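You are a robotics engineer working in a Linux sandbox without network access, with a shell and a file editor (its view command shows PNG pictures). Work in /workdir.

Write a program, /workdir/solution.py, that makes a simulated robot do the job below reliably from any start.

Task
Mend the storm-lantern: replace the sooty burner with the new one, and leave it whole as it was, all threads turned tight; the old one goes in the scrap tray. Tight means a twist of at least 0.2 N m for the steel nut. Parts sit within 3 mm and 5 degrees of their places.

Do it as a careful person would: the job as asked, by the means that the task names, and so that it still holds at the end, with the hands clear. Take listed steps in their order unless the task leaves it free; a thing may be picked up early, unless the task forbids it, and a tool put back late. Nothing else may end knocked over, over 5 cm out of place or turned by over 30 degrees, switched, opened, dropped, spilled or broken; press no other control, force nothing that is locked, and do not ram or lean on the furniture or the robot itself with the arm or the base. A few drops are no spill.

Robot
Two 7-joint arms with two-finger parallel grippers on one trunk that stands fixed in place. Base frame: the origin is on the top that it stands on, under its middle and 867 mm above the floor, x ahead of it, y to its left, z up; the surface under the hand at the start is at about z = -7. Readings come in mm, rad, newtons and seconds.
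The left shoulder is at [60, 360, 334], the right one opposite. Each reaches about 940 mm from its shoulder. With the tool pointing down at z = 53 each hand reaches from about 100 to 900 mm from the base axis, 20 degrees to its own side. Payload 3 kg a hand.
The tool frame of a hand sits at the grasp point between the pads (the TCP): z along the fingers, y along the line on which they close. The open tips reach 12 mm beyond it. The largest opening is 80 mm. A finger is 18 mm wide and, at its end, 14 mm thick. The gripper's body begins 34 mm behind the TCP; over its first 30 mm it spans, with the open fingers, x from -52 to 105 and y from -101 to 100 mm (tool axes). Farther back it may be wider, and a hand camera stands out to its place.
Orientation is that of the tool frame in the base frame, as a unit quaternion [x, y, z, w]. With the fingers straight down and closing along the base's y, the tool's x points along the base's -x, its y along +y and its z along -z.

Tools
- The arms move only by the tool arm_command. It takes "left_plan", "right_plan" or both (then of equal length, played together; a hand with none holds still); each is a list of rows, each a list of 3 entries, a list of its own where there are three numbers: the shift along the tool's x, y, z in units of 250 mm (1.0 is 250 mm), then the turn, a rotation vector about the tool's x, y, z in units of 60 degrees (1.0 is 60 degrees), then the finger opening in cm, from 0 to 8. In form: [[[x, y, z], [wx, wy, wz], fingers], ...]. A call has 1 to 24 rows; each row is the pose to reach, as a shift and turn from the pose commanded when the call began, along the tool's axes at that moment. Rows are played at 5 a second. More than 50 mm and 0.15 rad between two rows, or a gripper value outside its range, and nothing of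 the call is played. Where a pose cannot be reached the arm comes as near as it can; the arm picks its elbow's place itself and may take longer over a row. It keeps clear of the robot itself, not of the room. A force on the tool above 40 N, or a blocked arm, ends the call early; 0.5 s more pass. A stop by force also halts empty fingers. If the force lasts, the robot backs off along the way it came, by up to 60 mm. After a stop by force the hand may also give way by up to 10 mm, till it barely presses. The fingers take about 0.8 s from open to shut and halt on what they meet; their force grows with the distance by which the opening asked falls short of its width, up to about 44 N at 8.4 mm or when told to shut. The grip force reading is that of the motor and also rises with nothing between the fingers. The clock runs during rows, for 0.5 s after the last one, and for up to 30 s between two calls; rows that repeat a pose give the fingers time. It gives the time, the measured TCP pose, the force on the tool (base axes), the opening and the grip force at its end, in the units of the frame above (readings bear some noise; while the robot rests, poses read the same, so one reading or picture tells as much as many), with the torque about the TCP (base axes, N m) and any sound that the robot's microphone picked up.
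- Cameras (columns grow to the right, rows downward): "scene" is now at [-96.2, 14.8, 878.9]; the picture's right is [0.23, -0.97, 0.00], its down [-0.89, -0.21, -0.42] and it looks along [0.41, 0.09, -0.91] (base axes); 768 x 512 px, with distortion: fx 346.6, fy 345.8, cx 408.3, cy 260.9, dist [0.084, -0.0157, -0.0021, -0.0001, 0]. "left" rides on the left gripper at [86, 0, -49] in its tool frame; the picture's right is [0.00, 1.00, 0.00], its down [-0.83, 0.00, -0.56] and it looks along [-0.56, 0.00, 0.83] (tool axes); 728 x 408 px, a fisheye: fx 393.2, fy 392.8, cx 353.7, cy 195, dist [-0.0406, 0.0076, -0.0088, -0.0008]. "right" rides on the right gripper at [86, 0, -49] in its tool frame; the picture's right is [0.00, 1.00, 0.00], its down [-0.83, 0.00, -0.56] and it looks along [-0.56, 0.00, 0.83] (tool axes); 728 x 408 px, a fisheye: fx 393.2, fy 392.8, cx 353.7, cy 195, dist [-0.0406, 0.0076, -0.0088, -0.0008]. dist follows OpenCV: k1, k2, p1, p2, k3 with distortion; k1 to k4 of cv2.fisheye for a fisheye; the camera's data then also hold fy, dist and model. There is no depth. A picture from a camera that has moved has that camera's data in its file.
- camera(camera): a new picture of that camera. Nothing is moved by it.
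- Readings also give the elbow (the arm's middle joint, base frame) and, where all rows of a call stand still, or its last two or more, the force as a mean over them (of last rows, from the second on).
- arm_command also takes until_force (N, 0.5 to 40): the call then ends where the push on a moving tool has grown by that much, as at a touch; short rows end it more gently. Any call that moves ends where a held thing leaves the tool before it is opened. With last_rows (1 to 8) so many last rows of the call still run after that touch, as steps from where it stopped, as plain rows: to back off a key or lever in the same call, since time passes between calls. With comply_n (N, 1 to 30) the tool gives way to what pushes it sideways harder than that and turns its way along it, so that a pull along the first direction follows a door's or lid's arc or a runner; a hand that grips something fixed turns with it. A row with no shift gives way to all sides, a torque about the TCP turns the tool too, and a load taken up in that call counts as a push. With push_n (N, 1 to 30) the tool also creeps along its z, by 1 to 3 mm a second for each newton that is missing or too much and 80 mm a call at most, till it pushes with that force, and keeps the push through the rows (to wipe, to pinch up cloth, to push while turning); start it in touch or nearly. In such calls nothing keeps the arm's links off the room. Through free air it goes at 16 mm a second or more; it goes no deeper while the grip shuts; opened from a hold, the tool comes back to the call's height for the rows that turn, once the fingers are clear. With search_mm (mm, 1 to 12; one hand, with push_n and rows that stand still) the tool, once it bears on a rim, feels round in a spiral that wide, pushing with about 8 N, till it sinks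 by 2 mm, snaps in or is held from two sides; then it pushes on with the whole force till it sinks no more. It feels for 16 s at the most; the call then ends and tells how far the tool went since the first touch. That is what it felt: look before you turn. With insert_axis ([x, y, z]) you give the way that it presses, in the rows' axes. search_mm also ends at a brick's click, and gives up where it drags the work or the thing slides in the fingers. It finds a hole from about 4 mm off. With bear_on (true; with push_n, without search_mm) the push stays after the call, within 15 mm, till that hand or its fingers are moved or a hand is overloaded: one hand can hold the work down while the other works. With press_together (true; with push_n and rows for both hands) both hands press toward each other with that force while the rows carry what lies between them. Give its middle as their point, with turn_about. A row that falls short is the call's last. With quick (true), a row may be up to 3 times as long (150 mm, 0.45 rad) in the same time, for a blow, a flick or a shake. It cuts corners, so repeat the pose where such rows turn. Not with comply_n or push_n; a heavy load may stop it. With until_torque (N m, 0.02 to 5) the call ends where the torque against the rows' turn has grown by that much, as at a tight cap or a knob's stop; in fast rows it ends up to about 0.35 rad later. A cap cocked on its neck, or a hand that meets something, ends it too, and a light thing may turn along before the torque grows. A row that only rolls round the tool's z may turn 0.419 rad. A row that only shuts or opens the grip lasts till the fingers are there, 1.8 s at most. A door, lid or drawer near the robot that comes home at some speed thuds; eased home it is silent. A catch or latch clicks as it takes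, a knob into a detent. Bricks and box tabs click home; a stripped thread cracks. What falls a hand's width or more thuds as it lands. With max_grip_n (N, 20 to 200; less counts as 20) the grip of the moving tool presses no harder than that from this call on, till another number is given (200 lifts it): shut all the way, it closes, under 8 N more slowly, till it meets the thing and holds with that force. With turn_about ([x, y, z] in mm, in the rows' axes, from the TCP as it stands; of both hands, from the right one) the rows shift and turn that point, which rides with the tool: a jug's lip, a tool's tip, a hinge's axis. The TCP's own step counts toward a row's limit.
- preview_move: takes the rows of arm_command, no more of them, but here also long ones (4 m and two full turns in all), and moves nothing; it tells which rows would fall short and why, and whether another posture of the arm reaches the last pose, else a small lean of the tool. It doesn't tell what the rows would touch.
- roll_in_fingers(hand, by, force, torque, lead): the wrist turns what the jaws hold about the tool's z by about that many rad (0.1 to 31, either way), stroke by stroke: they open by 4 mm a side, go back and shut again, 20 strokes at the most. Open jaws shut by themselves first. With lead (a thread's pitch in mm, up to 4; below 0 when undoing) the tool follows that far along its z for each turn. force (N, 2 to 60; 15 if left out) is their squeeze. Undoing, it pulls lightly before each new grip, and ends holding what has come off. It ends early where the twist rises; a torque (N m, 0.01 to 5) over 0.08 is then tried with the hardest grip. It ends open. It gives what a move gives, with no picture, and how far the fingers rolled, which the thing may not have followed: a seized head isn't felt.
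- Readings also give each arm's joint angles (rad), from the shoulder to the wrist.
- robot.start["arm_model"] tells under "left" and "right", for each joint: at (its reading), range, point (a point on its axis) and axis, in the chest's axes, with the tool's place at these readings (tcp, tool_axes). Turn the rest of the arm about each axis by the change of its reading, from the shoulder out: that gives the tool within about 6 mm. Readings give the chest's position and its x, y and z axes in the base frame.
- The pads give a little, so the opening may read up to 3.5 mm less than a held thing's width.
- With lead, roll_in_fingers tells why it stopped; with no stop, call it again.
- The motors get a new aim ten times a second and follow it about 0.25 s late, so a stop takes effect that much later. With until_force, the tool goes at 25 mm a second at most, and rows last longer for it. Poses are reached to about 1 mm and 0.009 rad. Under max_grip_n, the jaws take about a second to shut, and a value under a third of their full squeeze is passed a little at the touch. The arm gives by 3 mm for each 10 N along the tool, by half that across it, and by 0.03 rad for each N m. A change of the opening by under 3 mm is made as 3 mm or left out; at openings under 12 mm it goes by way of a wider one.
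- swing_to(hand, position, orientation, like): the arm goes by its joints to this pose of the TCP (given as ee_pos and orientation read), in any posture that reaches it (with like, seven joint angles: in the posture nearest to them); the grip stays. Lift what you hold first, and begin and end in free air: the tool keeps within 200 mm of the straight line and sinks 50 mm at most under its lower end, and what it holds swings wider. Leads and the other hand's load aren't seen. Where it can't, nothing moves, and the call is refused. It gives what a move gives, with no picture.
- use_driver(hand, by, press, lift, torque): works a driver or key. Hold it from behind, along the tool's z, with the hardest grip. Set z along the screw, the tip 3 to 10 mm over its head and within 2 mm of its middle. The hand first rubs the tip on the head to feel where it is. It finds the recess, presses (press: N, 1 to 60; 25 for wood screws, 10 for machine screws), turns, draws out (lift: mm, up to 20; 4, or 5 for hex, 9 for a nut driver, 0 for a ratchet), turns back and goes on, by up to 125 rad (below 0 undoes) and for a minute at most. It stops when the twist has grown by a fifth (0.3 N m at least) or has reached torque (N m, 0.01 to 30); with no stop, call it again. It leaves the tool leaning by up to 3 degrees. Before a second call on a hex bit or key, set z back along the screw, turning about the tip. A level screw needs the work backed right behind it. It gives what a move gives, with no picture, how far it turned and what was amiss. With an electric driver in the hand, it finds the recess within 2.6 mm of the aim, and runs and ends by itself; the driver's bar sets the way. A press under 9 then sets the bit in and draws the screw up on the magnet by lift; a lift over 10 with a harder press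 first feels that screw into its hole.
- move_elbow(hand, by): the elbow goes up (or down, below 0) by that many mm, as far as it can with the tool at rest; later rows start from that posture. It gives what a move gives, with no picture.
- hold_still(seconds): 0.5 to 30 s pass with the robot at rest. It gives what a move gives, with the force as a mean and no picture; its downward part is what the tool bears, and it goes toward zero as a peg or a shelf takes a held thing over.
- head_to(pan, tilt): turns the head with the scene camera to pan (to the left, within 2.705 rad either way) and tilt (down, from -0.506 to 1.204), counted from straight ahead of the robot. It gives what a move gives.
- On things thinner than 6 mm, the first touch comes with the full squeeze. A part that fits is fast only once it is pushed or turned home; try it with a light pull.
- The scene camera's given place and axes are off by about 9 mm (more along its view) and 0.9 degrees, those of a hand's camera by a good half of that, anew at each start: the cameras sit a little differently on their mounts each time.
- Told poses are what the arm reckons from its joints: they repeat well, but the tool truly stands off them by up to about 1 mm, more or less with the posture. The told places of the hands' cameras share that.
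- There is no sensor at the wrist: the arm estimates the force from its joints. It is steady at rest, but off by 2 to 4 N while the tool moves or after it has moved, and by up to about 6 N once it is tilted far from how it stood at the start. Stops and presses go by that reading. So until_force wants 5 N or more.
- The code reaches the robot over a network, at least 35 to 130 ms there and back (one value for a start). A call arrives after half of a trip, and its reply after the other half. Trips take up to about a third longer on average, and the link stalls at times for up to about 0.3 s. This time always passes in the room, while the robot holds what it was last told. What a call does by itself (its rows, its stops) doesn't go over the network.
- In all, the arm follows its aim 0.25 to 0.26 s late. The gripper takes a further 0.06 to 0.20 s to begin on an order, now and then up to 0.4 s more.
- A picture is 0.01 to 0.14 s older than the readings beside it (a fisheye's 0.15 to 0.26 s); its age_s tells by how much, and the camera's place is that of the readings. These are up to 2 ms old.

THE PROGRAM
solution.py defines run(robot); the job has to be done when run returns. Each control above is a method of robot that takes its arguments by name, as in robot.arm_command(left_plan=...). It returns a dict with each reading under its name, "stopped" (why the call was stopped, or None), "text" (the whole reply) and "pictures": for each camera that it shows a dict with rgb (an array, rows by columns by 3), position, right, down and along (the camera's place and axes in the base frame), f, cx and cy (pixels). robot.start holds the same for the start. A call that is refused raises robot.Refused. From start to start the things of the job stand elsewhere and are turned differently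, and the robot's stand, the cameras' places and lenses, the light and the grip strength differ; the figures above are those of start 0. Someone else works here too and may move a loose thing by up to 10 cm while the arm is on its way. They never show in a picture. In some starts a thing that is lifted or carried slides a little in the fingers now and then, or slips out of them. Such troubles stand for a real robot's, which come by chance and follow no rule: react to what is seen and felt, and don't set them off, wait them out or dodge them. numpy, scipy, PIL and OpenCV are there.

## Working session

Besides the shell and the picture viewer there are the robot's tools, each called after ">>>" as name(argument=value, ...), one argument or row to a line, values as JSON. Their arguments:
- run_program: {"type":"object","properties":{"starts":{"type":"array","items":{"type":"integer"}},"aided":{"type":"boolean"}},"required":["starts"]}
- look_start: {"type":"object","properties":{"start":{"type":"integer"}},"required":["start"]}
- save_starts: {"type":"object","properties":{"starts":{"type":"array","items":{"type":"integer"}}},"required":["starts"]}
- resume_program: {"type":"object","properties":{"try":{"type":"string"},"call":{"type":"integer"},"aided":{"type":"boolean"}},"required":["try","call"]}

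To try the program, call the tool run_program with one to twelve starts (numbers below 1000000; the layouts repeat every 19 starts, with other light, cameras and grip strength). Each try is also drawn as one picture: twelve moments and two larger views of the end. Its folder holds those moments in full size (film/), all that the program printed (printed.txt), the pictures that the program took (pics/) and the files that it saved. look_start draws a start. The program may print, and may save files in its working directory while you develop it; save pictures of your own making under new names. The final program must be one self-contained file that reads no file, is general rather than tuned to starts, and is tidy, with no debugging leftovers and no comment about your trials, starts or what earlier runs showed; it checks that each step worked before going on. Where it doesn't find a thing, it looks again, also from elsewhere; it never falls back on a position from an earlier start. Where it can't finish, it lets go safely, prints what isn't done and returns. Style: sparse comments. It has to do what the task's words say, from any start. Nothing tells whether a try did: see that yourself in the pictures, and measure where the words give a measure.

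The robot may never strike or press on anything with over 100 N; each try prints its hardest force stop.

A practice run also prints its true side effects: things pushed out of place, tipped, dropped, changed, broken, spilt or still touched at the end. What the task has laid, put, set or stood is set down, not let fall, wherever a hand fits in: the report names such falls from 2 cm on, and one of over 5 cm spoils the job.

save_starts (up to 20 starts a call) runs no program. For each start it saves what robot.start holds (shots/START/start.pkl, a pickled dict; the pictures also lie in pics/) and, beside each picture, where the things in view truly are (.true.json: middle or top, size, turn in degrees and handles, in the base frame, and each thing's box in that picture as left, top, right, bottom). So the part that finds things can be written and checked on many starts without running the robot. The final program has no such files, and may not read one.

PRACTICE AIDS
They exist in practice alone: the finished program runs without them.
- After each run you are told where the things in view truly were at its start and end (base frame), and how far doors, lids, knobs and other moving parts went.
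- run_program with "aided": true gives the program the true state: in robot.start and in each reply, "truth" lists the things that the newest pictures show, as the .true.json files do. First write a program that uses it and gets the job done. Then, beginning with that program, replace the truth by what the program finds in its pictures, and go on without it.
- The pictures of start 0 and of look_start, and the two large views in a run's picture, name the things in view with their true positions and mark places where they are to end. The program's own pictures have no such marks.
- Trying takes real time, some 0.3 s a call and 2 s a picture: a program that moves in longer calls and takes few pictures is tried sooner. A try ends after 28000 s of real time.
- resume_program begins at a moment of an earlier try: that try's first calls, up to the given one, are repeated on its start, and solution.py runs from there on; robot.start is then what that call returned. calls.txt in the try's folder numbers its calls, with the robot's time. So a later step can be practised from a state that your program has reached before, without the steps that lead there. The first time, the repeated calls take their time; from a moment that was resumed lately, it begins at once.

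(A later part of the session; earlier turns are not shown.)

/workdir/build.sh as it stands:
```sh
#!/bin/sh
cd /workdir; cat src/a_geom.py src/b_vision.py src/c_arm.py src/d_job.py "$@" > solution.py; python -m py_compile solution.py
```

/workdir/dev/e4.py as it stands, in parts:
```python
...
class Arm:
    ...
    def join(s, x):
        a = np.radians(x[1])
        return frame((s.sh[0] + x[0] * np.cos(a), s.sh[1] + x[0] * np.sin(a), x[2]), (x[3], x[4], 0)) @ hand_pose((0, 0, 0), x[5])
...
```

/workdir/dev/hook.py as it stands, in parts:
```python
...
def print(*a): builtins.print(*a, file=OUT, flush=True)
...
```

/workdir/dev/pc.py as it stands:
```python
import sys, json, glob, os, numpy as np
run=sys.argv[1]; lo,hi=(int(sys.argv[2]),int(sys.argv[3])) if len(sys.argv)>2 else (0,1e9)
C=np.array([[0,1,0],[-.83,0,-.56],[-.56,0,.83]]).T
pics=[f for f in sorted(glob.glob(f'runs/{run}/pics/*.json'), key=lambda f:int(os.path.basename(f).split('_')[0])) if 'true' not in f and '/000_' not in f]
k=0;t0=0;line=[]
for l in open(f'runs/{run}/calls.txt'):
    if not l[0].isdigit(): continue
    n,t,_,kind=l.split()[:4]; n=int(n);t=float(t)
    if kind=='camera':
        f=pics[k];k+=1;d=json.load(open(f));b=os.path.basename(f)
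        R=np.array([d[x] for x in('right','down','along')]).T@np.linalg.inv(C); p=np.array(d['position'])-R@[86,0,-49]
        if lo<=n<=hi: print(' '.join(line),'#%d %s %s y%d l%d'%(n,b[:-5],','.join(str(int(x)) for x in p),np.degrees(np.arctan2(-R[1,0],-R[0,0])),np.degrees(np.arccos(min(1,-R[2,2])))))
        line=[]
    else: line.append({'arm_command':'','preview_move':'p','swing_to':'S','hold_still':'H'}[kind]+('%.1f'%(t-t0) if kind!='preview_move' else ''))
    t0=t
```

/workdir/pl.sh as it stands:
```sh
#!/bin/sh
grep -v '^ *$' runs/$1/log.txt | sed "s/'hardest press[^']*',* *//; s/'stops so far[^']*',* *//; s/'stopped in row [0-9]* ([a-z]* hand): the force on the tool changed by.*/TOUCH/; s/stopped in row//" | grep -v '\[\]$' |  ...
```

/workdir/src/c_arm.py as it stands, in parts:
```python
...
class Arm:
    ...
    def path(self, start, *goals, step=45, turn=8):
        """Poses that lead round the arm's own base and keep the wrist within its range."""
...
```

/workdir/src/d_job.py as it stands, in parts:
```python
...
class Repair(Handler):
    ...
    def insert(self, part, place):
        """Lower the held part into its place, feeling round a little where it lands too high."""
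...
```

```bash
cd /workdir && python3 dev/pc.py 032_start103 700 790; python3 - <<'E'
from PIL import Image
ns=[778,786,790,792,795,803]
im=Image.new('RGB',(728*2,408*3))
for k,n in enumerate(ns): im.paste(Image.open(f'/workdir/runs/032_start103/pics/{n}_right.png'),(728*(k%2),408*(k//2)))
im.save('/tmp/m.png')
E
```

```text
1.8 #701 753_right 275,-17,184 y99 l2
1.9 #703 755_right 275,-17,184 y91 l2
1.8 #705 757_right 275,-17,184 y83 l2
1.9 #707 759_right 275,-16,184 y75 l2
1.9 #709 761_right 276,-16,184 y67 l2
1.9 #711 763_right 275,-16,184 y58 l2
1.8 #713 766_right 275,-16,184 y51 l2
1.9 #715 768_right 276,-16,184 y43 l3
1.9 #717 770_right 276,-16,184 y35 l2
2.0 2.5 #720 773_right 275,-17,216 y34 l2
1.8 3.6 p 1.0 #725 778_right 279,92,221 y141 l2
1.6 1.0 1.0 1.7 1.4 1.0 1.4 #733 786_right 278,92,184 y133 l2
1.9 #735 788_right 278,92,184 y125 l2
1.9 #737 790_right 278,92,184 y117 l2
1.8 #739 792_right 278,92,184 y109 l2
1.6 1.2 #742 795_right 279,92,220 y113 l2
1.4 1.0 1.0 1.8 1.4 0.9 1.4 #750 803_right 280,94,184 y103 l2
1.8 #752 805_right 280,94,184 y95 l2
1.8 #754 807_right 280,94,184 y87 l3
1.8 #756 809_right 280,94,184 y78 l2
1.8 #758 811_right 281,94,184 y71 l2
1.8 #760 813_right 281,95,184 y63 l3
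1.8 #762 815_right 281,95,184 y55 l3
1.9 #764 817_right 281,95,184 y47 l2
1.9 #766 819_right 281,95,184 y39 l2
1.9 #768 821_right 281,94,184 y31 l2
2.0 2.6 #771 825_right 280,93,216 y31 l2
5.3 p #774 828_right 276,37,217 y159 l2
 #775 829_right 276,37,217 y159 l2
```

View /tmp/m.png

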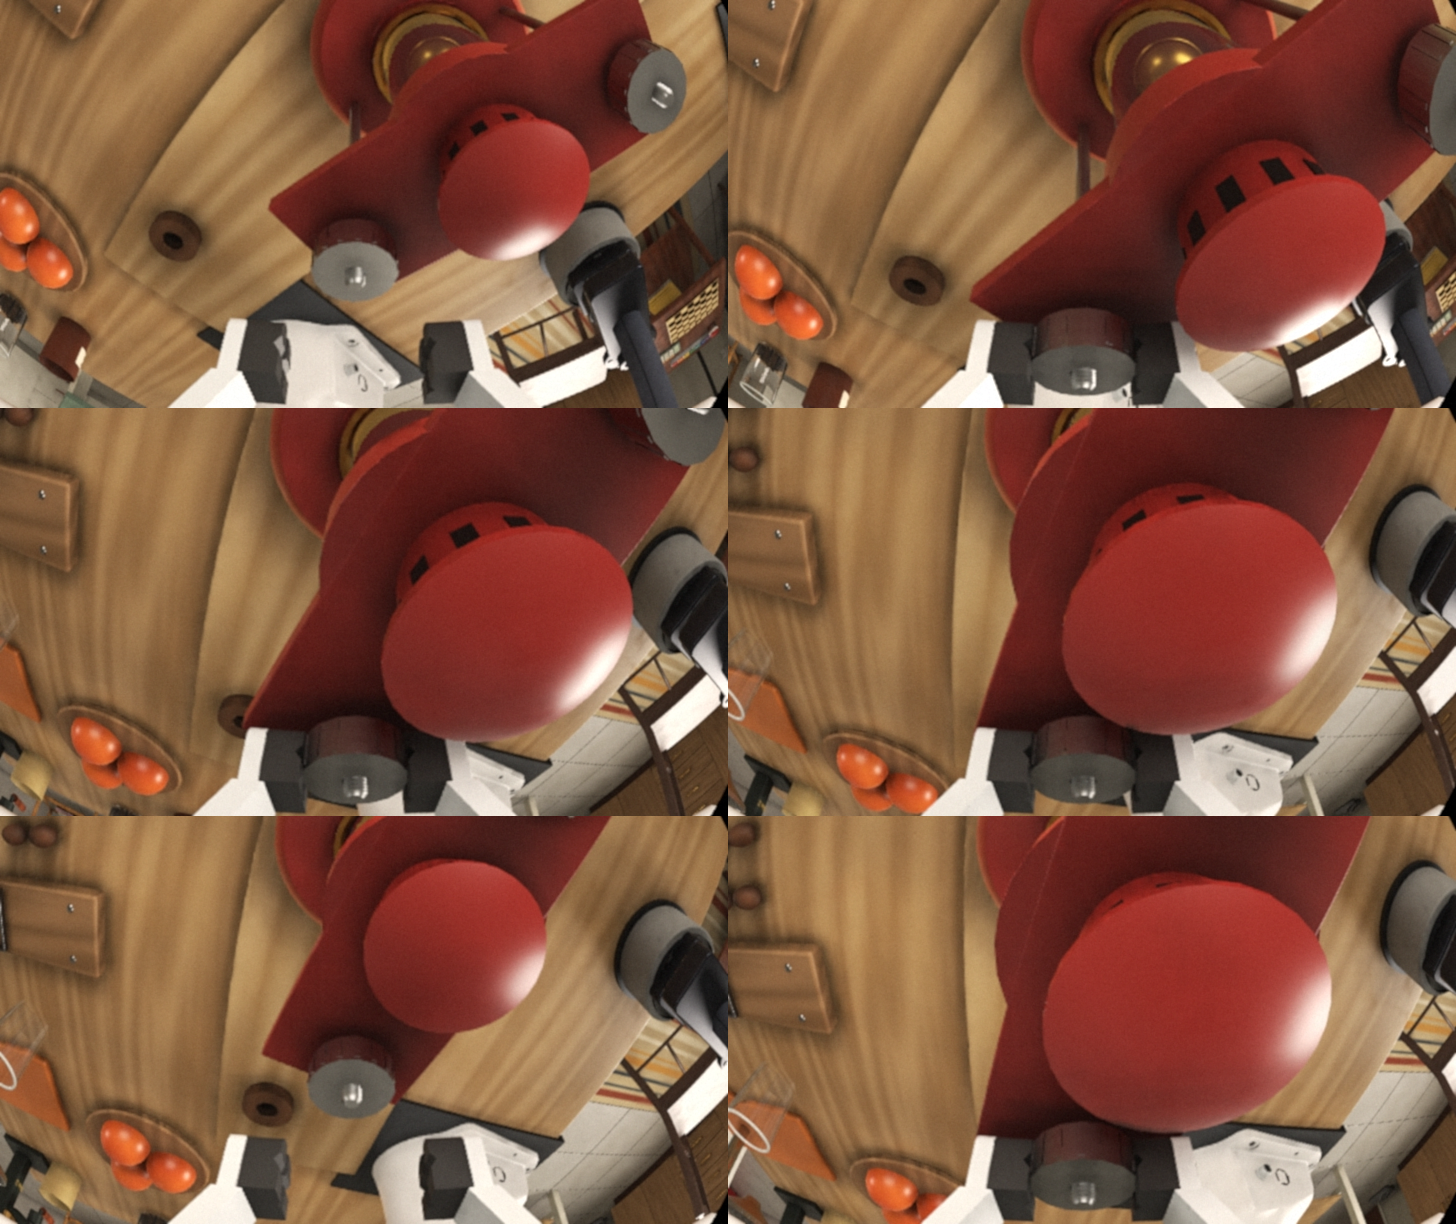

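```bash
cd /workdir && cat > solution.py <<'E'
def run(robot):
    print(robot.start['text'])
E
```

```text
(no output)
```

>>> resume_program(
  try="032_start103",
  call=740,
  aided=true,
)

```text
start 103: the program ran to its end; ended at 1243 s after 0 calls; force stops 1, the hardest at 309 N; side effects: pl nut0 is still touched; picture: runs/033_start103/film.png
truly, at the start (base frame, mm): red lantern tank middle [276.0, 38.0, 97.0], turned -91.0 degrees; new burner middle [171.0, 290.0, 27.0], turned 152.0 degrees; glass chimney middle [276.0, 38.0, 108.0], turned -91.0 degrees; red lantern hood middle [276.0, 38.0, 177.0], turned -91.0 degrees; steel nut middle [276.0, 93.0, 177.0], turned -91.0 degrees; steel nut middle [275.0, -17.0, 177.0], turned -91.0 degrees; sooty burner middle [276.0, 38.0, 66.0], turned -91.0 degrees; scrap top [331.0, -131.0, 8.0], turned -83.0 degrees; nut cracker lever middle [645.0, 214.0, 202.0], turned to -75.0 degrees (shut -75.0, open 4.0); filter top middle [747.0, -328.0, 345.0], turned -83.0 degrees; filter tap middle [608.0, -345.0, 182.0], turned to 0.0 degrees (shut 0.0, open 90.0); soda maker head middle [735.0, -108.0, 321.0], turned to 80.0 degrees (shut 0.0, open 80.0); pressing cup middle [628.0, 484.0, 197.0], slid to 82.0 (shut 0.0, open 82.0); filter crock middle [724.0, -331.0, 215.0], turned -83.0 degrees; tumbler middle [584.0, 348.0, 38.0], turned -83.0 degrees; nut cracker middle [591.0, 207.0, 33.0], turned -83.0 degrees
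truly, at the end (base frame, mm): red lantern tank middle [278.0, 38.0, 97.0], turned -93.0 degrees; new burner middle [277.0, 35.0, 69.0], turned 116.0 degrees; glass chimney middle [277.0, 39.0, 108.0], turned 34.0 degrees; red lantern hood middle [278.0, 37.0, 177.0], turned -94.0 degrees; steel nut middle [281.0, 93.0, 177.0], turned -119.0 degrees; steel nut middle [275.0, -17.0, 177.0], turned 129.0 degrees; sooty burner middle [331.0, -132.0, 31.0], turned -27.0 degrees; scrap top [331.0, -131.0, 8.0], turned -83.0 degrees; lantern work board middle [267.0, 108.0, 0.0], turned -83.0 degrees; burner stand middle [278.0, 311.0, 11.0], turned -83.0 degrees; scrap tray middle [331.0, -131.0, 15.0], turned -83.0 degrees; soda bottle middle [557.0, -8.0, 95.0], turned -83.0 degrees; pecan middle [557.0, 118.0, 6.0], turned -3.0 degrees; pecan middle [563.0, 63.0, 6.0], turned -3.0 degrees; pecan middle [601.0, 123.0, 6.0], turned -3.0 degrees; pecan middle [608.0, 68.0, 6.0], turned -3.0 degrees
truly, parts that move: nut cracker lever turns from -75 (shut) to 4 (open) degrees: -75 at the start, -75 to -75 on the way, -75 at the end; filter tap turns from 0 (shut) to 90 (open) degrees: 0 at the start, 0 to 0 on the way, 0 at the end; soda maker head turns from 0 (shut) to 80 (open) degrees: 80 at the start, 80 to 80 on the way, 80 at the end; pressing cup slides from 0 (shut) to 82 (open) mm: 82 at the start, 82 to 82 on the way, 82 at the end; wind-up lamp switch turns from -11 (shut) to 11 (open) degrees: -11 at the start, -11 to -11 on the way, -11 at the end; lamp crank turns from 0 (shut) to 360 (open) degrees: -0 at the start, -0 to -0 on the way, -0 at the end
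clock: 1242.7
left_ee_pos: [379.9, 770.0, 449.9]
left_orientation: [-0.344, 0.939, 0.0, -0.001]
left_wrist_force: [-1.8, -0.5, 0.0]
left_ft_torque: [0.07, -0.09, 0.03]
left_grip_width: 80.0
left_finger_force: 0.0
left_joint angles: [0.51, -0.475, -1.178, 1.899, -0.44, 1.45, 0.133]
left_elbow: [-4.3, 483.0, 629.9]
right_ee_pos: [280.1, 98.8, 196.4]
right_orientation: [0.802, -0.598, 0.002, 0.0]
right_wrist_force: [-0.6, 0.2, 2.3]
right_ft_torque: [-0.05, -0.09, -0.19]
right_grip_width: 12.2
right_finger_force: 0.2
right_joint angles: [1.19, 0.084, -0.066, 2.351, 0.002, 0.707, -0.737]
right_elbow: [104.9, -261.0, 642.0]
right joints allow a turn about the tool's z of: [2.793, -2.793]
chest position: [0.1, -0.0, 334.0]
chest axes: [[1.0, 0.0, 0.0], [0.0, 1.0, 0.0], [0.0, 0.0, 1.0]]
head pan, tilt: [0.009, 1.133]
stops so far: 1, the hardest at 309 N
stopped in row 3 (right hand): the force on the tool passed its limit at 309 N (the readings are from after the stop); the commanded pose is now the measured one
```

```bash
cd /workdir && ./build.sh; grep -l "out of its socket" runs/*/printed.txt runs/*/log.txt; grep -H "passed its limit" runs/*/printed.txt runs/*/log.txt | cut -c1-170 | tail -30; grep -n "^class Nut" -A48 solution.py; grep -n "^HOOD\|^NUT\|^THREAD\|^TANK\|^POSTS\|^CHIMNEY" -A2 solution.py
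```

```text
runs/032_start102/printed.txt
runs/020_start54/log.txt
runs/019_start49/log.txt:Trying again: stopped in row 11 (right hand): the force on the tool passed its limit at 40 N (the readings are from after the stop); the commande
runs/019_start49/log.txt: 601.0    #335 right [379.8 240.5  13.4] f [2.3, -0.6, 1.7] ['stopped in row 12 (right hand): the force on the tool passed its limit at 40 N (the
runs/019_start49/log.txt:Trying again: stopped in row 12 (right hand): the force on the tool passed its limit at 40 N (the readings are from after the stop); the commande
runs/019_start49/log.txt: 655.2    #365 right [481.5 -40.4 164.1] f [0.2, -0.2, -0.1] ['stopped in row 10 (right hand): the force on the tool passed its limit at 53 N (th
runs/019_start49/log.txt:Trying again: stopped in row 10 (right hand): the force on the tool passed its limit at 53 N (the readings are from after the stop); the commande
runs/019_start49/log.txt: 663.4    #369 right [486.  -34.6 153.1] f [-1.5, 0.9, 3.5] ['stopped in row 10 (right hand): the force on the tool passed its limit at 76 N (the
runs/019_start49/log.txt:Trying again: stopped in row 10 (right hand): the force on the tool passed its limit at 76 N (the readings are from after the stop); the commande
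runs/020_start53/log.txt: 954.6    swing r [ 0.2  0.4 -0.5  1.5  0.1  1.9  0. ] [ 578 -526  383] stopped (right hand): the force on the tool passed its limit at 74 N (the
runs/020_start53/log.txt: 955.7    #520 right [ 581.9 -530.3  378.4] f [-3.2, 1.1, 1.5] ['stopped in row 3 (right hand): the force on the tool passed its limit at 86 N (t
runs/020_start53/log.txt:Trying again: stopped in row 3 (right hand): the force on the tool passed its limit at 86 N (the readings are from after the stop); the commanded
runs/020_start53/log.txt: 957.3    #521 right [ 584.9 -549.6  371.1] f [-1.5, 0.9, 3.4] ['stopped in row 3 (right hand): the force on the tool passed its limit at 46 N (t
runs/020_start53/log.txt:Trying again: stopped in row 3 (right hand): the force on the tool passed its limit at 46 N (the readings are from after the stop); the commanded
runs/020_start53/log.txt: 959.0    #522 right [ 599.6 -537.1  370.6] f [-2.3, 1.4, 2.8] ['stopped in row 3 (right hand): the force on the tool passed its limit at 57 N (t
runs/020_start53/log.txt:Trying again: stopped in row 3 (right hand): the force on the tool passed its limit at 57 N (the readings are from after the stop); the commanded
runs/020_start53/log.txt: 979.0    #532 right [ 483.5 -508.   104.8] f [-2.1, 2.1, 0.5] ['stopped in row 12 (right hand): the force on the tool passed its limit at 174 N 
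runs/020_start53/log.txt:Trying again: stopped in row 12 (right hand): the force on the tool passed its limit at 174 N (the readings are from after the stop); the command
runs/020_start53/log.txt: 990.9    #536 right [ 483.6 -501.5  107.9] f [-1.7, 1.8, 0.3] ['stopped in row 12 (right hand): the force on the tool passed its limit at 125 N 
runs/020_start53/log.txt:Trying again: stopped in row 12 (right hand): the force on the tool passed its limit at 125 N (the readings are from after the stop); the command
runs/020_start53/log.txt:1002.2    #542 right [ 480.9 -526.5  112.3] f [-0.2, 1.7, 0.5] ['stopped in row 12 (right hand): the force on the tool passed its limit at 43 N (
runs/020_start53/log.txt:Trying again: stopped in row 12 (right hand): the force on the tool passed its limit at 43 N (the readings are from after the stop); the commande
runs/020_start53/log.txt:1014.2    #546 right [ 480.3 -526.7  113. ] f [-1.1, 1.2, 0.2] ['stopped in row 11 (right hand): the force on the tool passed its limit at 49 N (
runs/020_start53/log.txt:Trying again: stopped in row 11 (right hand): the force on the tool passed its limit at 49 N (the readings are from after the stop); the commande
runs/020_start53/log.txt:1022.2    #550 right [ 479.  -541.7  133.8] f [-0.1, 2.2, 3.1] ['stopped in row 10 (right hand): the force on the tool passed its limit at 58 N (
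runs/020_start53/log.txt:Trying again: stopped in row 10 (right hand): the force on the tool passed its limit at 58 N (the readings are from after the stop); the commande
runs/020_start53/log.txt:1032.0    #554 right [ 484.5 -508.   107.8] f [-1.4, 1.6, -0.3] ['stopped in row 12 (right hand): the force on the tool passed its limit at 172 N
runs/020_start53/log.txt:Trying again: stopped in row 12 (right hand): the force on the tool passed its limit at 172 N (the readings are from after the stop); the command
runs/020_start53/log.txt:1043.8    #558 right [ 484.6 -501.7  106.1] f [-2.0, 1.8, 1.8] ['stopped in row 12 (right hand): the force on the tool passed its limit at 128 N 
runs/020_start53/log.txt:Trying again: stopped in row 12 (right hand): the force on the tool passed its limit at 128 N (the readings are from after the stop); the command
runs/020_start53/log.txt:1054.7    #564 right [ 482.8 -525.8  110.9] f [-0.9, 2.1, 1.8] ['stopped in row 13 (right hand): the force on the tool passed its limit at 111 N 
runs/020_start53/log.txt:Trying again: stopped in row 13 (right hand): the force on the tool passed its limit at 111 N (the readings are from after the stop); the command
284:class Nut(Part):
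285-    """A nut; its seat is the start of the thread, and `turns` tells how far down that it is."""
286-    leans = 0, 10, -10, 17, -17
287-
288-    def __init__(self, home, x):
289-        super().__init__('nut', NUT, home, (x, 0, 165.5 + THREAD), 14, 15.5, 15.5, 26, 36, tilts=(0, 90, 180))
290-        self.turns = THREAD
291-
292-    @property
293-    def sunk(self):
294-        return np.clip((self.seat - self.pose)[2, 3], 0, THREAD)
295-
296-    def wind(self, turns):
297-        self.turns += turns
298-        self.pose = raised(self.seat, -np.clip(self.turns, 0, THREAD))
299-
300-
301-# ---------------------------------------------------------------- vision
302-
303-# Weights of the relative step in red, green and blue from outside to inside, and of any step.
304-CUES = {'red': (1, -1, 0, 0), 'brass': (0, 1, -1, .15), 'blue': (-1, 0, 1, 0), 'rim': (-3, 0, 4, 0),
305-        'white': (.2, .3, .5, 0), 'hollow': (0, -1, 0, 0), 'soot': (-2, 2, -1, 0),
306-        **dict.fromkeys(('dark', 'brown'), (-.33, -.33, -.33, 0)),
307-        **dict.fromkeys(('steel', 'face', 'post', 'hole'), (0, 0, 0, 1))}
308-# Mean and spread of log red/green, log green/blue and log brightness, counted from the table's wood.
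309-TINTS = {'red': ((.62, -.27, -.6), (.25, .2, 1)), 'brass': ((.08, .42, -.3), (.12, .22, 1)),
310-         'blue': ((-.46, -.53, -.5), (.2, .2, 1)), 'steel': ((-.2, -.32, 0), (.09, .12, .6)),
311-         'glass': ((-.14, -.18, 0), (.06, .1, .4)), 'soot': ((-.13, -.23, -1.15), (.15, .2, .5)),
312-         'brown': ((.085, -.085, -.7), (.05, .08, .3))}
313-HUE = (1, -.3, .09)  # this mix of the three cancels the wood's grain
314-CELL = 4
315-GRID = np.stack(np.meshgrid(np.arange(60., 600, CELL), np.arange(-720., 720, CELL), indexing='ij'), -1)
316-ON_ROBOT = (GRID[..., 0] < 162) & (np.abs(np.abs(GRID[..., 1]) - 360) < 105)
317-COARSE, FINE = (12, 9, 7, 5, 4, 3, 2, 1.5, 1.2, 1.2), (4, 3, 2, 1.5, 1.2, 1.2)
318-
319-
320-class View:
321-    """A picture from a hand's camera."""
322-
323-    def __init__(self, picture, tool, camera, opening):
324-        self.lens, self.tool, self.camera = picture, tool, camera
325-        self.rgb = cv2.GaussianBlur(picture['rgb'].astype(np.float32), (0, 0), 0.6)
326-        self.hand = [Body(FINGER, tool @ np.diag([1, s, 1, 1]) @ frame((0, opening / 2, 0))) for s in (1, -1)]
327-
328-    @property
329-    def pose(self):
330-        return self.tool @ self.camera.pose
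331-
332-    def project(self, points):
141:POSTS = (55, -55)
142:THREAD = 6  # turns of 1 mm that a nut makes on its post
143:TANK = [lathe('red', (68.8, 0), (70.9, 8), (71.8, 18), (71.3, 28), (63.5, 39.2)), lathe(None, (32, 39.2), (32, 49)),
144-        lathe('brass', (34.3, 57.8)), lathe('hollow', (31, 57.8)), lathe('dark', (10.5, 49.05)),
145-        *[lathe('post', (3, 39.2), (3, 184.5), (2, 185.5), x=x) for x in POSTS],
--
147:HOOD = [box('red', (-69, 69), (-26.7, 26.7), (8.1, 14)), lathe('red', (32.8, 0), (32.8, 14)),
148-        lathe('red', (17, 14), (17, 34)), lathe('red', (22.1, 35.9), (16, 38.9), (8, 43)),
149-        *[lathe('hole', (4.15, 14.05), x=x) for x in POSTS]]
150:NUT = [lathe('steel', (13.5, 4), (13.5, 15)), lathe('steel', (8, 0), (8, 4)),
151-       *[lathe('face', (13.5, z)) for z in (3.98, 15.02)],
152-       *[lathe('dark', (3.1, z)) for z in (-.05, 15.05)] * 3]  # the bore counts thrice: it tells the two sides apart
153:CHIMNEY = [lathe('glass', (27.9, 0), (27.9, 110)), lathe('bore', (25.1, 0), (25.1, 110)), lathe('rim', (27.9, 110))]
154-TRAY = [box('blue', (-48, 48), (-38, 38), (1, 4)),
155-        *[box('blue', (46.5 * s, 49.2 * s), (-39.2, 39.2), (0, 21.5)) for s in (1, -1)],
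```

```bash
cd /workdir && ls runs | tr '\n' ' '; ./pl.sh $(ls runs | grep start93 | tail -1) 150 | tail -52
```

```text
002_start1 003_start1 004_start1 005_start1 007_start1 007_start14 008_start11 008_start16 008_start4 008_start8 008_start9 009_start1 009_start13 009_start3 009_start5 010_start1 010_start13 010_start5 011_start1 012_start4 013_start4 014_start1 014_start11 014_start5 015_start11 015_start15 015_start16 015_start2 015_start27 015_start4 016_start19 016_start21 016_start22 016_start23 016_start25 016_start26 016_start28 016_start29 016_start31 016_start34 016_start35 016_start36 017_start19 018_start19 019_start38 019_start39 019_start40 019_start41 019_start42 019_start43 019_start44 019_start45 019_start46 019_start47 019_start48 019_start49 020_start50 020_start51 020_start52 020_start53 020_start54 020_start55 020_start56 020_start60 020_start61 020_start65 020_start66 020_start68 021_start65 022_start50 022_start53 022_start54 022_start57 022_start58 022_start59 022_start62 022_start63 022_start64 022_start65 023_start50 023_start53 023_start54 023_start57 023_start58 023_start59 023_start62 023_start63 023_start64 023_start65 024_start69 024_start70 024_start71 024_start72 024_start73 024_start74 024_start75 024_start76 024_start77 024_start78 024_start79 024_start87 025_start1 025_start2 026_start54 026_start58 026_start59 026_start63 026_start65 026_start69 026_start72 026_start75 026_start78 026_start87 027_start58 027_start59 027_start63 027_start65 027_start69 027_start70 027_start71 027_start74 027_start76 027_start79 028_start80 028_start81 028_start82 028_start83 028_start84 028_start85 028_start86 028_start88 028_start89 028_start90 028_start91 028_start92 029_start81 029_start85 029_start86 029_start89 029_start92 029_start93 029_start94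 029_start95 030_start81 031_start81 032_start100 032_start101 032_start102 032_start103 032_start104 032_start105 032_start106 032_start107 032_start96 032_start97 032_start98 032_start99 033_start103 1199.3 turn -8 w 25.5 tz 0.33 [(94, -66), (174, -18), (174, 155)]
1201.1 turn -8 w 25.5 tz 0.44 [(94, -67), (174, -18), (174, 149)]
1203.0 turn -8 w 25.9 tz 0.48 [(94, -67), (174, -18), (174, 146)]
1204.8 turn -8 w 26.1 tz 0.21 [(94, -67), (174, -18), (174, 146)]
1206.7 turn -8 w 25.7 tz 0.1 [(94, -67), (174, -18), (174, 145)]
1208.6 turn -8 w 25.5 tz 0.23 [(94, -67), (174, -19), (174, 145)]
1210.5 turn -8 w 25.9 tz 0.25 [(94, -67), (174, -19), (174, 144)]
1212.4 turn -8 w 26.1 tz 0.29 [(94, -67), (174, -19), (174, 144)]
1217.4 watch #733 l lantern [250 9 94] err [-0.1 -0.9 -0.5] yaw -67 e-0.0 s0.63 | nut [272 -42 174] err [-0.6 -0.7 -0.3] s0.59 rel [-55.2 0. 180.9]
1217.4 DONE #733 tighten ['nut'] real 1701
1225.4 swing l [0.9 -0.6 0.2 2.8 0.1 0.9 0.7] [228 58 263] 
1226.7 watch #740 l lantern [250 9 94] err [0.1 -0.8 -0.4] yaw -67 e-0.1 s0.63 | nut [228 59 174] err [0.5 -0.1 0.4] s0.71 rel [55.1 0.2 181.5]
1233.2 grip #745 l [228.8 59.3 183.] off [0.3 0.4 0.6] yaw -14 lean 0 w 26.0 gf 40.7 f [0.9 -1.1 1.7] elb 658 nut [228 60 174] err [0.5 -1.1 0.4]
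1235.5 turn -8 w 26.0 tz -0.01 [(94, -67), (174, -27), (174, 143)]
1237.5 turn -8 w 26.0 tz 0.09 [(94, -67), (174, -35), (174, 143)]
1239.4 turn -8 w 26.0 tz 0.09 [(94, -67), (174, -43), (174, 143)]
1241.3 turn -8 w 26.0 tz 0.25 [(94, -67), (174, -51), (174, 143)]
1243.2 turn -8 w 26.0 tz 0.14 [(94, -68), (174, -59), (174, 143)]
1245.2 turn -8 w 26.0 tz 0.29 [(94, -68), (174, -66), (174, 143)]
1247.1 turn -8 w 26.1 tz 0.42 [(94, -68), (174, -67), (174, 143)]
1249.0 turn -8 w 25.7 tz 0.0 [(94, -68), (174, -67), (174, 143)]
1251.0 turn -8 w 25.5 tz 0.2 [(94, -68), (174, -69), (174, 143)]
1252.9 turn -8 w 25.6 tz 0.45 [(94, -68), (174, -75), (174, 143)]
1254.9 turn -8 w 25.9 tz 0.36 [(94, -68), (174, -78), (174, 142)]
1256.9 turn -8 w 26.1 tz 0.25 [(94, -69), (174, -78), (174, 142)]
1258.8 turn -8 w 25.7 tz 0.06 [(94, -69), (174, -78), (174, 142)]
1263.7 watch #775 l lantern [250 9 94] err [0. -0.5 -0.4] yaw -69 e0.1 s0.66 | nut [230 60 174] err [0. -0.1 0.4] s0.74 rel [55.1 0.2 181.4]
1268.3 watch #778 l lantern [250 9 94] err [-0.1 -0.5 -0.4] yaw -69 e0.2 s0.65 | nut [230 60 174] err [-0.2 -0.2 0.4] s0.72 rel [55.1 0.2 181.5]
1275.1 grip #783 l [229.8 59.9 182.4] off [-0. 0.1 0.] yaw -13 lean 0 w 26.0 gf 40.7 f [0.8 -0.8 -0.5] elb 657 nut [230 60 174] err [-0.2 -0.2 0.4]
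1277.4 turn -8 w 26.1 tz 0.26 [(94, -69), (174, -79), (174, 142)]
1279.5 turn -8 w 25.7 tz 0.04 [(94, -69), (174, -79), (174, 142)]
1281.5 turn -8 w 25.5 tz 0.45 [(94, -69), (174, -79), (174, 142)]
1283.5 turn -8 w 26.0 tz 0.5 [(94, -69), (174, -80), (174, 142)]
1285.7 turn -8 w 26.1 tz 0.14 [(94, -69), (174, -80), (174, 142)]
1287.7 turn -8 w 25.7 tz 0.15 [(94, -69), (174, -81), (174, 142)]
1289.7 turn -8 w 25.5 tz 0.37 [(94, -69), (174, -81), (174, 142)]
1291.7 turn -8 w 26.0 tz 0.37 [(94, -70), (174, -82), (174, 141)]
1293.7 turn -8 w 26.1 tz 0.19 [(94, -70), (174, -83), (174, 141)]
1295.7 turn -8 w 25.7 tz 0.1 [(94, -70), (174, -83), (174, 141)]
1297.7 turn -8 w 25.5 tz 0.37 [(94, -70), (174, -83), (174, 141)]
1299.7 turn -8 w 26.0 tz 0.44 [(94, -70), (174, -84), (174, 141)]
1301.7 turn -8 w 26.1 tz 0.33 [(94, -70), (174, -85), (174, 141)]
1306.3 watch #813 l lantern [249 9 94] err [0.5 -0.5 -0.4] yaw -70 e-0.4 s0.67 | nut [231 61 174] err [-0.2 -0.7 0.4] s0.75 rel [55.1 0.2 181.4]
1306.3 DONE #813 tighten ['nut'] real 1919
1313.3 swing l [0.9 -0.2 -0.1 2.5 0.4 1. -2.2] [291 23 258] 
1314.5 review #820 new burner [250 9 63] err [-0.1 -0.9 -0.4] s0.45
1314.5 DONE #820 new [] real 1926
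1314.5 review #821 new burner [250 9 63] err [0. -0.9 -0.5] s0.47
1314.5 DONE #821 new [] real 1928
1314.5 DONE #821 scrap [] real 1928
1326.6 swing l [0.5 -0.5 -1.2 1.9 -0.4 1.5 0.1] [379 770 449] 
The lantern is mended
```

```bash
cd /workdir && grep -H " HP " runs/0[12]*/log.txt | sed 's/runs.//; s/.log.txt//; s/  */ /g' | cut -c1-130 | tail -40; grep -c "turn -8" runs/*/log.txt | awk -F: '{s+=$2; n+=($2>0)} END {print s, n}'; ./pl.sh 020_start54 150 | awk '/out of its socket/ && !f {f=NR} {a[NR]=$0} END {for(i=f-52;i<=f;i++) print a[i]}'
```

```text
2683 68
2486.1 turn -8 w 26.1 tz 0.32 [(92, 169), (172, 62), (173, 159)]
2488.0 turn -8 w 26.1 tz 0.0 [(92, 169), (172, 62), (173, 151)]
2489.8 turn -8 w 26.1 tz -0.03 [(92, 169), (172, 62), (173, 143)]
2491.6 turn -8 w 26.1 tz 0.1 [(92, 169), (172, 62), (173, 135)]
2493.5 turn -8 w 26.1 tz 0.2 [(92, 169), (172, 62), (173, 127)]
2495.4 turn -8 w 26.1 tz 0.19 [(92, 169), (172, 62), (173, 119)]
2500.4 watch #1652 r lantern [335 350 92] err [0.8 -0.5 -0.] yaw 169 e-0.2 s0.63 | nut [281 360 173] err [0.9 0.4 -1.] s0.64 rel [-55. 0.2 180.7]
2504.2 watch #1655 r lantern [335 350 92] err [0.7 -0.6 0.] yaw 169 e0.1 s0.62 | nut [281 360 173] err [0.7 -0.1 -1.] s0.69 rel [-54.9 0.1 180.7]
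2510.6 grip #1660 r [281.7 359.7 180.2] off [-0. -0.2 0.2] yaw 222 lean 0 w 25.5 gf 49.2 f [-1.5 0.5 1.6] elb 491 nut [281 360 173] err [0.7 -0.1 -1.]
2513.0 turn -8 w 25.5 tz 0.18 [(92, 169), (172, 62), (173, 111)]
2514.9 turn -8 w 25.5 tz 0.22 [(92, 169), (172, 62), (173, 103)]
2516.8 turn -8 w 25.5 tz 0.16 [(92, 169), (172, 62), (173, 95)]
2518.7 turn -8 w 25.5 tz 0.26 [(92, 169), (172, 62), (173, 87)]
2520.5 turn -8 w 25.5 tz 0.38 [(92, 169), (172, 62), (173, 79)]
2522.3 turn -8 w 25.5 tz 0.38 [(92, 169), (172, 62), (173, 71)]
2524.1 turn -8 w 25.5 tz 0.21 [(92, 169), (172, 62), (173, 63)]
2525.9 turn -8 w 25.5 tz 0.41 [(92, 169), (172, 62), (172, 55)]
2527.8 turn -8 w 25.5 tz 0.23 [(92, 169), (172, 62), (172, 47)]
2529.6 turn -8 w 25.5 tz 0.25 [(92, 169), (172, 62), (172, 39)]
2531.4 turn -8 w 25.5 tz 0.28 [(92, 169), (172, 62), (172, 31)]
2533.3 turn -8 w 25.5 tz 0.07 [(92, 169), (172, 62), (172, 23)]
2535.2 turn -8 w 25.5 tz 0.38 [(92, 169), (172, 62), (172, 15)]
2540.0 watch #1690 r lantern [336 350 92] err [0.1 -1. -0.] yaw 169 e-0.3 s0.64 | nut [282 360 172] err [0.3 0. -0.3] s0.65 rel [-54.9 0.2 180.5]
2543.7 watch #1693 r lantern [336 350 92] err [0.4 -0.6 0.1] yaw 169 e0.1 s0.61 | nut [282 360 172] err [0.5 -0. 0.1] s0.67 rel [-54.9 0.2 180.8]
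2549.7 grip #1697 r [282.9 360.5 179.5] off [0.4 0.5 -0.6] yaw 222 lean 0 w 26.1 gf 48.3 f [-1.4 0. 1.8] elb 490 nut [282 360 172] err [0.5 -0. 0.1]
2552.1 turn -8 w 26.1 tz 0.3 [(92, 169), (172, 62), (172, 7)]
2554.0 turn -8 w 25.8 tz 0.44 [(92, 169), (172, 62), (172, 5)]
2555.9 turn -8 w 25.5 tz 0.48 [(92, 169), (172, 62), (172, 3)]
2557.8 turn -8 w 25.5 tz 0.49 [(92, 169), (172, 62), (172, -3)]
2559.6 turn -8 w 25.5 tz 0.53 [(92, 169), (172, 62), (172, -10)]
2561.5 turn -8 w 25.8 tz 0.82 [(92, 168), (172, 61), (172, -15)]
2563.3 turn -8 w 26.1 tz 0.36 [(92, 168), (172, 61), (172, -15)]
2565.2 turn -8 w 26.1 tz 0.55 [(92, 168), (172, 61), (172, -16)]
2567.0 turn -8 w 25.5 tz 0.46 [(92, 168), (172, 61), (172, -16)]
2571.7 watch #1719 r lantern [335 350 92] err [0.2 -0.7 -0.1] yaw 168 e-0.7 s0.68 | nut [281 362 172] err [0.9 -0.4 -0.3] s0.67 rel [-54.7 0.3 180.5]
2571.7 DONE #1719 tighten ['nut'] real 3705
2576.9 watch #1724 r lantern [335 350 92] err [1.1 -0.2 -0.] yaw 168 e-0.3 s0.62 | nut [389 338 172] err [0.4 -0.2 -0.2] s0.77 rel [54.7 -0.3 180.5]
2581.7 grip #1727 r [389.5 338. 180.3] off [0.1 0.2 0.5] yaw 226 lean 0 w 25.5 gf 49.1 f [-1.1 0. 2.3] elb 465 nut [389 338 172] err [0.4 -0.2 -0.2]
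2584.1 turn -8 w 25.5 tz 0.52 [(92, 168), (172, 57), (172, -16)]
2586.0 turn -8 w 25.5 tz 0.71 [(92, 168), (172, 51), (172, -16)]
2588.0 turn -8 w 26.1 tz 0.42 [(92, 167), (172, 50), (172, -16)]
2589.9 turn -8 w 25.8 tz 0.35 [(92, 167), (172, 50), (172, -16)]
2591.8 turn -8 w 25.5 tz 0.11 [(92, 167), (172, 49), (172, -16)]
2593.7 turn -8 w 25.5 tz 0.58 [(92, 167), (172, 49), (172, -16)]
2595.6 turn -8 w 26.1 tz 0.53 [(92, 167), (172, 48), (172, -16)]
2597.4 turn -8 w 25.8 tz 0.51 [(92, 167), (172, 48), (172, -16)]
2599.3 turn -8 w 25.5 tz 0.35 [(92, 167), (172, 48), (172, -16)]
2601.2 turn -8 w 25.5 tz 0.5 [(92, 166), (172, 47), (172, -17)]
2603.1 turn -8 w 25.8 tz 0.55 [(93, 165), (172, 45), (173, -19)]
2607.8 watch #1753 r lantern [333 353 92] err [1.1 -0.4 0.] yaw 165 e0.4 s0.64 | nut [386 339 172] err [0.9 -0.5 -0.1] s0.80 rel [54.7 -0.2 180.5]
2607.8 DONE #1753 tighten ['nut'] real 3790
2615.1 swing r [1.5 0.5 -0.3 1.8 0.1 0.6 0.1] [311 314 257] 
The new burner is out of its socket: opening the lantern again
```

```bash
cd /workdir && cat > dev/tq.py <<'E'
import re, glob, numpy as np
def wrap(a): return (a+180)%360-180
SEQ=[]
for f in sorted(glob.glob('runs/0[12]*/log.txt')):
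    if f<'runs/019': continue
    cur=[];gf=0;g=0
    for l in open(f):
        if ' grip #' in l: gf=float(re.search(r'gf ([\d.]+)',l).group(1)); g+=1
        m=re.search(r'turn -8 w ([\d.]+) tz ([-\d.]+) (\[.*\])',l)
        if m:
            t=eval(m.group(3))
            if len(t)==3: cur.append((float(m.group(1)),float(m.group(2)),wrap(t[1][1]-t[0][1]),wrap(t[2][1]-t[0][1]),t[0][1],gf,g))
        if 'DONE' in l:
            if 'tighten' in l and len(cur)>4:
                a=np.array(cur); d=-wrap(np.diff(a[:,2:4],axis=0)); k=d.sum(0).argmax()
                SEQ.append((f[5:-8],a,np.r_[8,d[:,k]]))
            cur=[]
if __name__=='__main__':
    print(len(SEQ))
    rows=[];prof={}
    for name,a,d in SEQ:
        st=np.flatnonzero(d<5)
        if not len(st): print('no stall',name,a[-6:,1],wrap(a[-1,4]-a[0,4])); continue
        s=st[0]; rows.append((len(d)-s, d[s+1:].sum(), a[s,1], a[s,5], a[s:,1].mean(), a[max(s-1,0),0]))
        for j in range(s+1): prof.setdefault(s-j,[]).append(a[j,1])
    r=np.array(rows); np.set_printoptions(precision=2,suppress=True,linewidth=200)
    print('steps from stall, extra deg, tz at stall, gf, mean tz after, w'); print(np.percentile(r,[0,5,25,50,75,95,100],axis=0))
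    for k in sorted(prof)[:16]: print(k,len(prof[k]),'%.2f %.2f'%(np.mean(prof[k]),np.std(prof[k])),end=' | ')
E
python3 dev/tq.py
```

```text
100
no stall 029_start92 [0.05 0.42 0.6  0.36 0.41 0.44] -2.0
steps from stall, extra deg, tz at stall, gf, mean tz after, w
[[ 2.    0.   -0.1  36.3   0.09 25.4 ]
 [ 4.    1.   -0.   37.09  0.13 25.5 ]
 [ 6.    3.    0.13 40.2   0.22 25.6 ]
 [ 8.    9.    0.27 43.9   0.29 25.8 ]
 [15.   17.    0.36 46.1   0.35 26.  ]
 [25.3  23.1   0.51 48.21  0.42 26.2 ]
 [38.   67.    0.67 49.3   0.52 26.4 ]]
0 99 0.26 0.15 | 1 99 0.33 0.18 | 2 99 0.24 0.16 | 3 98 0.15 0.15 | 4 98 0.11 0.12 | 5 96 0.07 0.12 | 6 82 0.07 0.10 | 7 62 0.06 0.12 | 8 39 0.07 0.10 | 9 16 0.08 0.14 | 10 5 0.12 0.16 | 11 4 0.16 0.10 | 12 4 0.17 0.10 | 13 4 0.15 0.07 | 14 4 0.16 0.10 | 15 3 0.10 0.09 | 
```

```bash
cd /workdir && cat > /tmp/a.py <<'E'
import sys; sys.path.insert(0,'dev')
from tq import *
for name,a,d in SEQ[::3]:
    st=np.flatnonzero(d<5); s=st[0] if len(st) else len(d)-1
    print(name[-7:],'%d'%a[0,5],' '.join(('|' if j and a[j,6]!=a[j-1,6] else '')+'%d:%d:%d'%(round(a[j,0]*10-250),d[j],round(a[j,1]*10)) for j in range(max(s-4,0),min(s+9,len(d)))), 'rest',d[s+9:].sum())
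E
python3 /tmp/a.py; python3 dev/pc.py 032_start102 560 860 | awk '{print $(NF-4),$(NF-3),$(NF-2),$(NF-1)}' | tr '\n' '|' | sed 's/_right/r/g; s/_left/l/g'
```

```text
start38 45 10:8:2 10:8:2 10:8:2 9:7:2 7:4:1 5:3:4 5:6:3 5:5:5 9:3:6 11:1:4 6:0:3 5:0:4 9:1:4 rest 0.0
start39 48 8:8:3 8:8:2 8:7:5 8:7:7 11:0:4 |8:1:4 5:0:6 5:4:7 8:2:5 11:0:5 5:0:2 5:0:4 8:2:6 rest 1.0
start41 46 5:7:2 5:6:1 5:6:4 6:6:5 9:1:4 9:0:2 5:0:3 5:0:3 9:1:3 9:1:3 rest 0.0
start42 42 5:8:1 5:8:1 5:7:1 5:6:4 8:4:4 12:1:2 8:0:1 5:0:1 8:0:4 12:0:2 8:0:1 5:1:2 |12:0:2 rest 4.0
start44 46 5:8:0 5:7:3 5:8:5 6:6:4 9:0:3 9:1:2 5:0:0 6:0:4 9:1:3 rest 0.0
start45 44 9:9:2 9:8:3 9:7:3 9:8:4 12:3:4 9:1:3 5:0:4 5:4:5 5:4:5 9:0:5 rest 0.0
start48 46 8:8:2 8:8:1 8:8:1 9:5:4 9:0:3 6:0:0 5:1:4 5:6:7 9:2:3 rest 0.0
start49 38 8:7:2 8:7:1 8:6:3 8:5:2 12:1:3 12:1:2 8:0:-1 8:0:4 12:1:2 |5:1:5 10:0:3 10:1:2 8:0:-2 rest 3.0
start54 48 5:8:3 5:8:1 5:8:4 |11:8:3 8:2:4 5:2:5 5:6:5 5:7:5 8:4:8 11:0:4 11:1:6 5:0:5 rest 0.0
start55 46 11:8:1 11:8:0 11:8:2 10:5:3 6:0:1 5:2:4 5:6:5 7:4:5 11:0:3 7:0:2 5:1:4 7:0:3 10:1:4 rest 0.0
start60 43 11:8:2 11:8:2 11:8:2 11:6:4 4:0:3 4:5:3 4:7:5 7:6:5 11:-1:6 11:1:2 4:0:1 rest 0.0
start61 46 10:8:-2 10:8:-2 10:8:0 10:7:0 10:4:0 5:-1:-2 5:1:1 5:5:2 10:3:3 10:0:1 |10:1:0 13:0:1 7:1:-1 rest 3.0
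start68 48 9:7:2 9:8:3 9:8:2 5:5:2 5:3:3 5:6:4 5:6:5 5:6:5 9:0:4 9:1:1 5:0:2 5:0:4 9:0:3 rest 0.0
start50 47 10:8:-1 10:8:0 10:7:1 8:7:0 6:0:1 4:6:2 6:6:2 6:6:4 10:1:1 10:0:1 6:0:-2 |8:0:1 6:0:0 rest 4.0
start57 37 4:7:2 4:8:3 7:5:5 7:6:5 12:1:3 12:0:4 7:0:2 7:1:6 12:1:3 12:0:3 7:0:2 rest 0.0
start64 43 9:9:0 9:8:0 9:7:1 10:6:3 12:1:1 7:0:0 4:1:3 6:5:4 10:0:3 10:1:1 rest 0.0
start58 46 8:8:0 8:7:0 8:8:0 8:8:1 5:2:0 5:5:1 5:7:2 5:5:4 8:4:4 11:0:2 8:1:-1 5:0:3 8:0:4 rest 1.0
start59 46 4:7:3 4:7:4 4:7:4 4:6:5 11:1:5 11:0:4 4:0:2 4:1:3 rest 0.0
start65 38 6:7:-1 6:5:2 6:6:2 6:6:4 6:4:5 11:1:2 11:0:1 6:0:1 rest 0.0
start69 43 8:8:0 8:8:2 8:8:1 8:8:2 5:2:1 5:7:3 5:6:4 5:6:5 5:5:5 11:1:3 11:0:2 rest 0.0
start75 46 9:8:1 9:8:1 9:8:3 9:7:2 5:3:1 5:7:3 5:6:4 5:6:5 5:6:6 13:1:4 13:0:3 5:0:2 9:1:6 rest 0.0
start78 42 11:8:0 11:8:1 11:8:2 12:5:2 11:0:1 6:0:2 6:3:3 8:4:3 12:1:4 9:0:1 rest 0.0
start58 45 11:8:0 11:8:1 11:7:1 11:8:0 5:2:-1 5:6:2 5:6:3 5:6:3 8:2:3 11:1:1 5:0:0 5:0:3 rest 0.0
start59 45 7:7:3 7:6:4 7:6:5 7:7:8 11:2:5 11:1:4 7:0:2 7:0:6 |4:0:0 4:0:6 11:1:4 11:1:4 4:0:2 rest 2.0
start69 43 8:9:1 8:6:2 8:8:5 8:6:4 11:0:2 8:1:1 5:0:4 8:3:5 11:1:3 rest 0.0
start70 40 11:8:2 11:8:2 11:7:2 11:8:2 9:1:2 6:0:2 6:5:6 6:5:4 9:1:4 11:0:2 6:0:0 6:1:3 11:1:3 rest 5.0
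start74 38 5:8:1 5:8:2 5:8:3 9:7:4 13:0:3 9:0:1 5:1:1 5:3:4 13:1:3 13:0:1 rest 0.0
start76 37 8:9:1 8:8:2 8:7:3 10:6:4 12:0:1 8:0:0 5:1:3 8:2:3 10:0:3 10:1:2 |12:0:2 10:0:1 8:0:2 rest 3.0
start81 43 7:8:2 7:8:-1 7:8:-1 7:7:2 5:4:0 5:6:2 5:6:3 5:6:5 7:5:4 11:0:4 7:0:0 5:0:3 7:1:2 rest 0.0
start85 46 10:8:-1 10:8:1 10:7:2 10:8:2 12:2:1 7:1:-1 5:0:0 5:5:3 |7:-1:0 5:0:3 10:1:3 12:0:2 7:1:0 rest 5.0
start89 47 4:6:2 4:6:3 4:6:4 7:5:4 11:1:4 7:0:2 4:0:2 7:1:3 rest 0.0
start92 45 5:8:4 5:5:6 5:7:4 5:8:4 5:8:4 rest 0.0
start94 37 12:9:2 12:7:3 12:8:3 10:5:4 8:1:3 6:2:5 6:6:7 6:6:6 10:1:5 10:0:3 6:0:2 rest 0.0
start95 48 7:8:2 7:8:3 7:8:4 8:5:4 10:0:2 6:1:1 4:0:4 6:4:5 10:1:5 10:0:2 |6:0:5 9:1:4 12:1:3 rest 1.0
#567 616l 241,-232,227 y-10|#576 625l 241,-233,226 y-9|#587 637l 241,-232,224 y-10|#596 646l 242,-232,225 y-9|#604 654l 242,-232,223 y-9|#612 662l 241,-232,222 y-9|#620 671l 241,-232,222 y-9|#628 679l 241,-232,222 y-17|#636 687l 242,-232,222 y-18|#642 693l 242,-232,184 y-26|#644 695l 242,-232,185 y-34|#646 697l 242,-232,184 y-41|#648 699l 241,-232,185 y-49|#650 702l 242,-232,184 y-57|#652 704l 242,-232,184 y-65|#654 706l 242,-232,184 y-73|#656 708l 242,-232,184 y-81|#658 710l 242,-232,184 y-90|#660 712l 242,-232,183 y-97|#662 714l 242,-232,183 y-105|#664 716l 242,-232,183 y-113|#666 718l 242,-232,183 y-121|#669 721l 242,-231,217 y-121|#678 730l 209,-126,221 y-10|#686 738l 208,-127,186 y-17|#688 740l 208,-127,186 y-25|#690 742l 208,-127,185 y-33|#692 744l 208,-127,186 y-41|#694 746l 209,-127,185 y-49|#696 748l 208,-127,185 y-57|#698 750l 209,-128,185 y-65|#700 752l 209,-128,185 y-73|#702 755l 209,-128,185 y-81|#704 757l 209,-128,185 y-89|#706 759l 209,-128,185 y-97|#708 761l 209,-128,185 y-105|#710 763l 208,-128,185 y-113|#712 765l 209,-128,185 y-121|#714 767l 209,-128,185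 y-129|#717 770l 209,-127,217 y-129|#720 773l 209,-127,221 y-14|#728 781l 210,-127,185 y-21|#730 783l 209,-127,185 y-29|#732 785l 210,-127,185 y-37|#734 787l 210,-127,185 y-45|#736 789l 210,-127,185 y-53|#738 791l 210,-127,185 y-61|#740 793l 210,-127,185 y-68|#742 795l 210,-127,185 y-76|#744 797l 210,-127,185 y-85|#746 799l 210,-127,185 y-93|#748 801l 210,-127,185 y-100|#750 803l 210,-127,185 y-109|#752 805l 210,-127,185 y-117|#754 807l 210,-127,185 y-125|#756 809l 209,-127,185 y-133|#759 813l 210,-126,218 y-133|#766 820l 231,-134,211 y-99|#771 825l 269,-178,211 y-179|#776 830l 190,-149,211 y-39|#782 836l 211,-126,222 y94|#792 846l 211,-126,221 y94|#802 857l 212,-126,221 y94|#808 863l 211,-126,221 y94|#818 873l 210,-126,221 y94|#827 882l 210,-126,222 y94|#837 892l 209,-126,223 y94|#847 903l 210,-126,223 y94|#855 911l 209,-126,224 y94|
```

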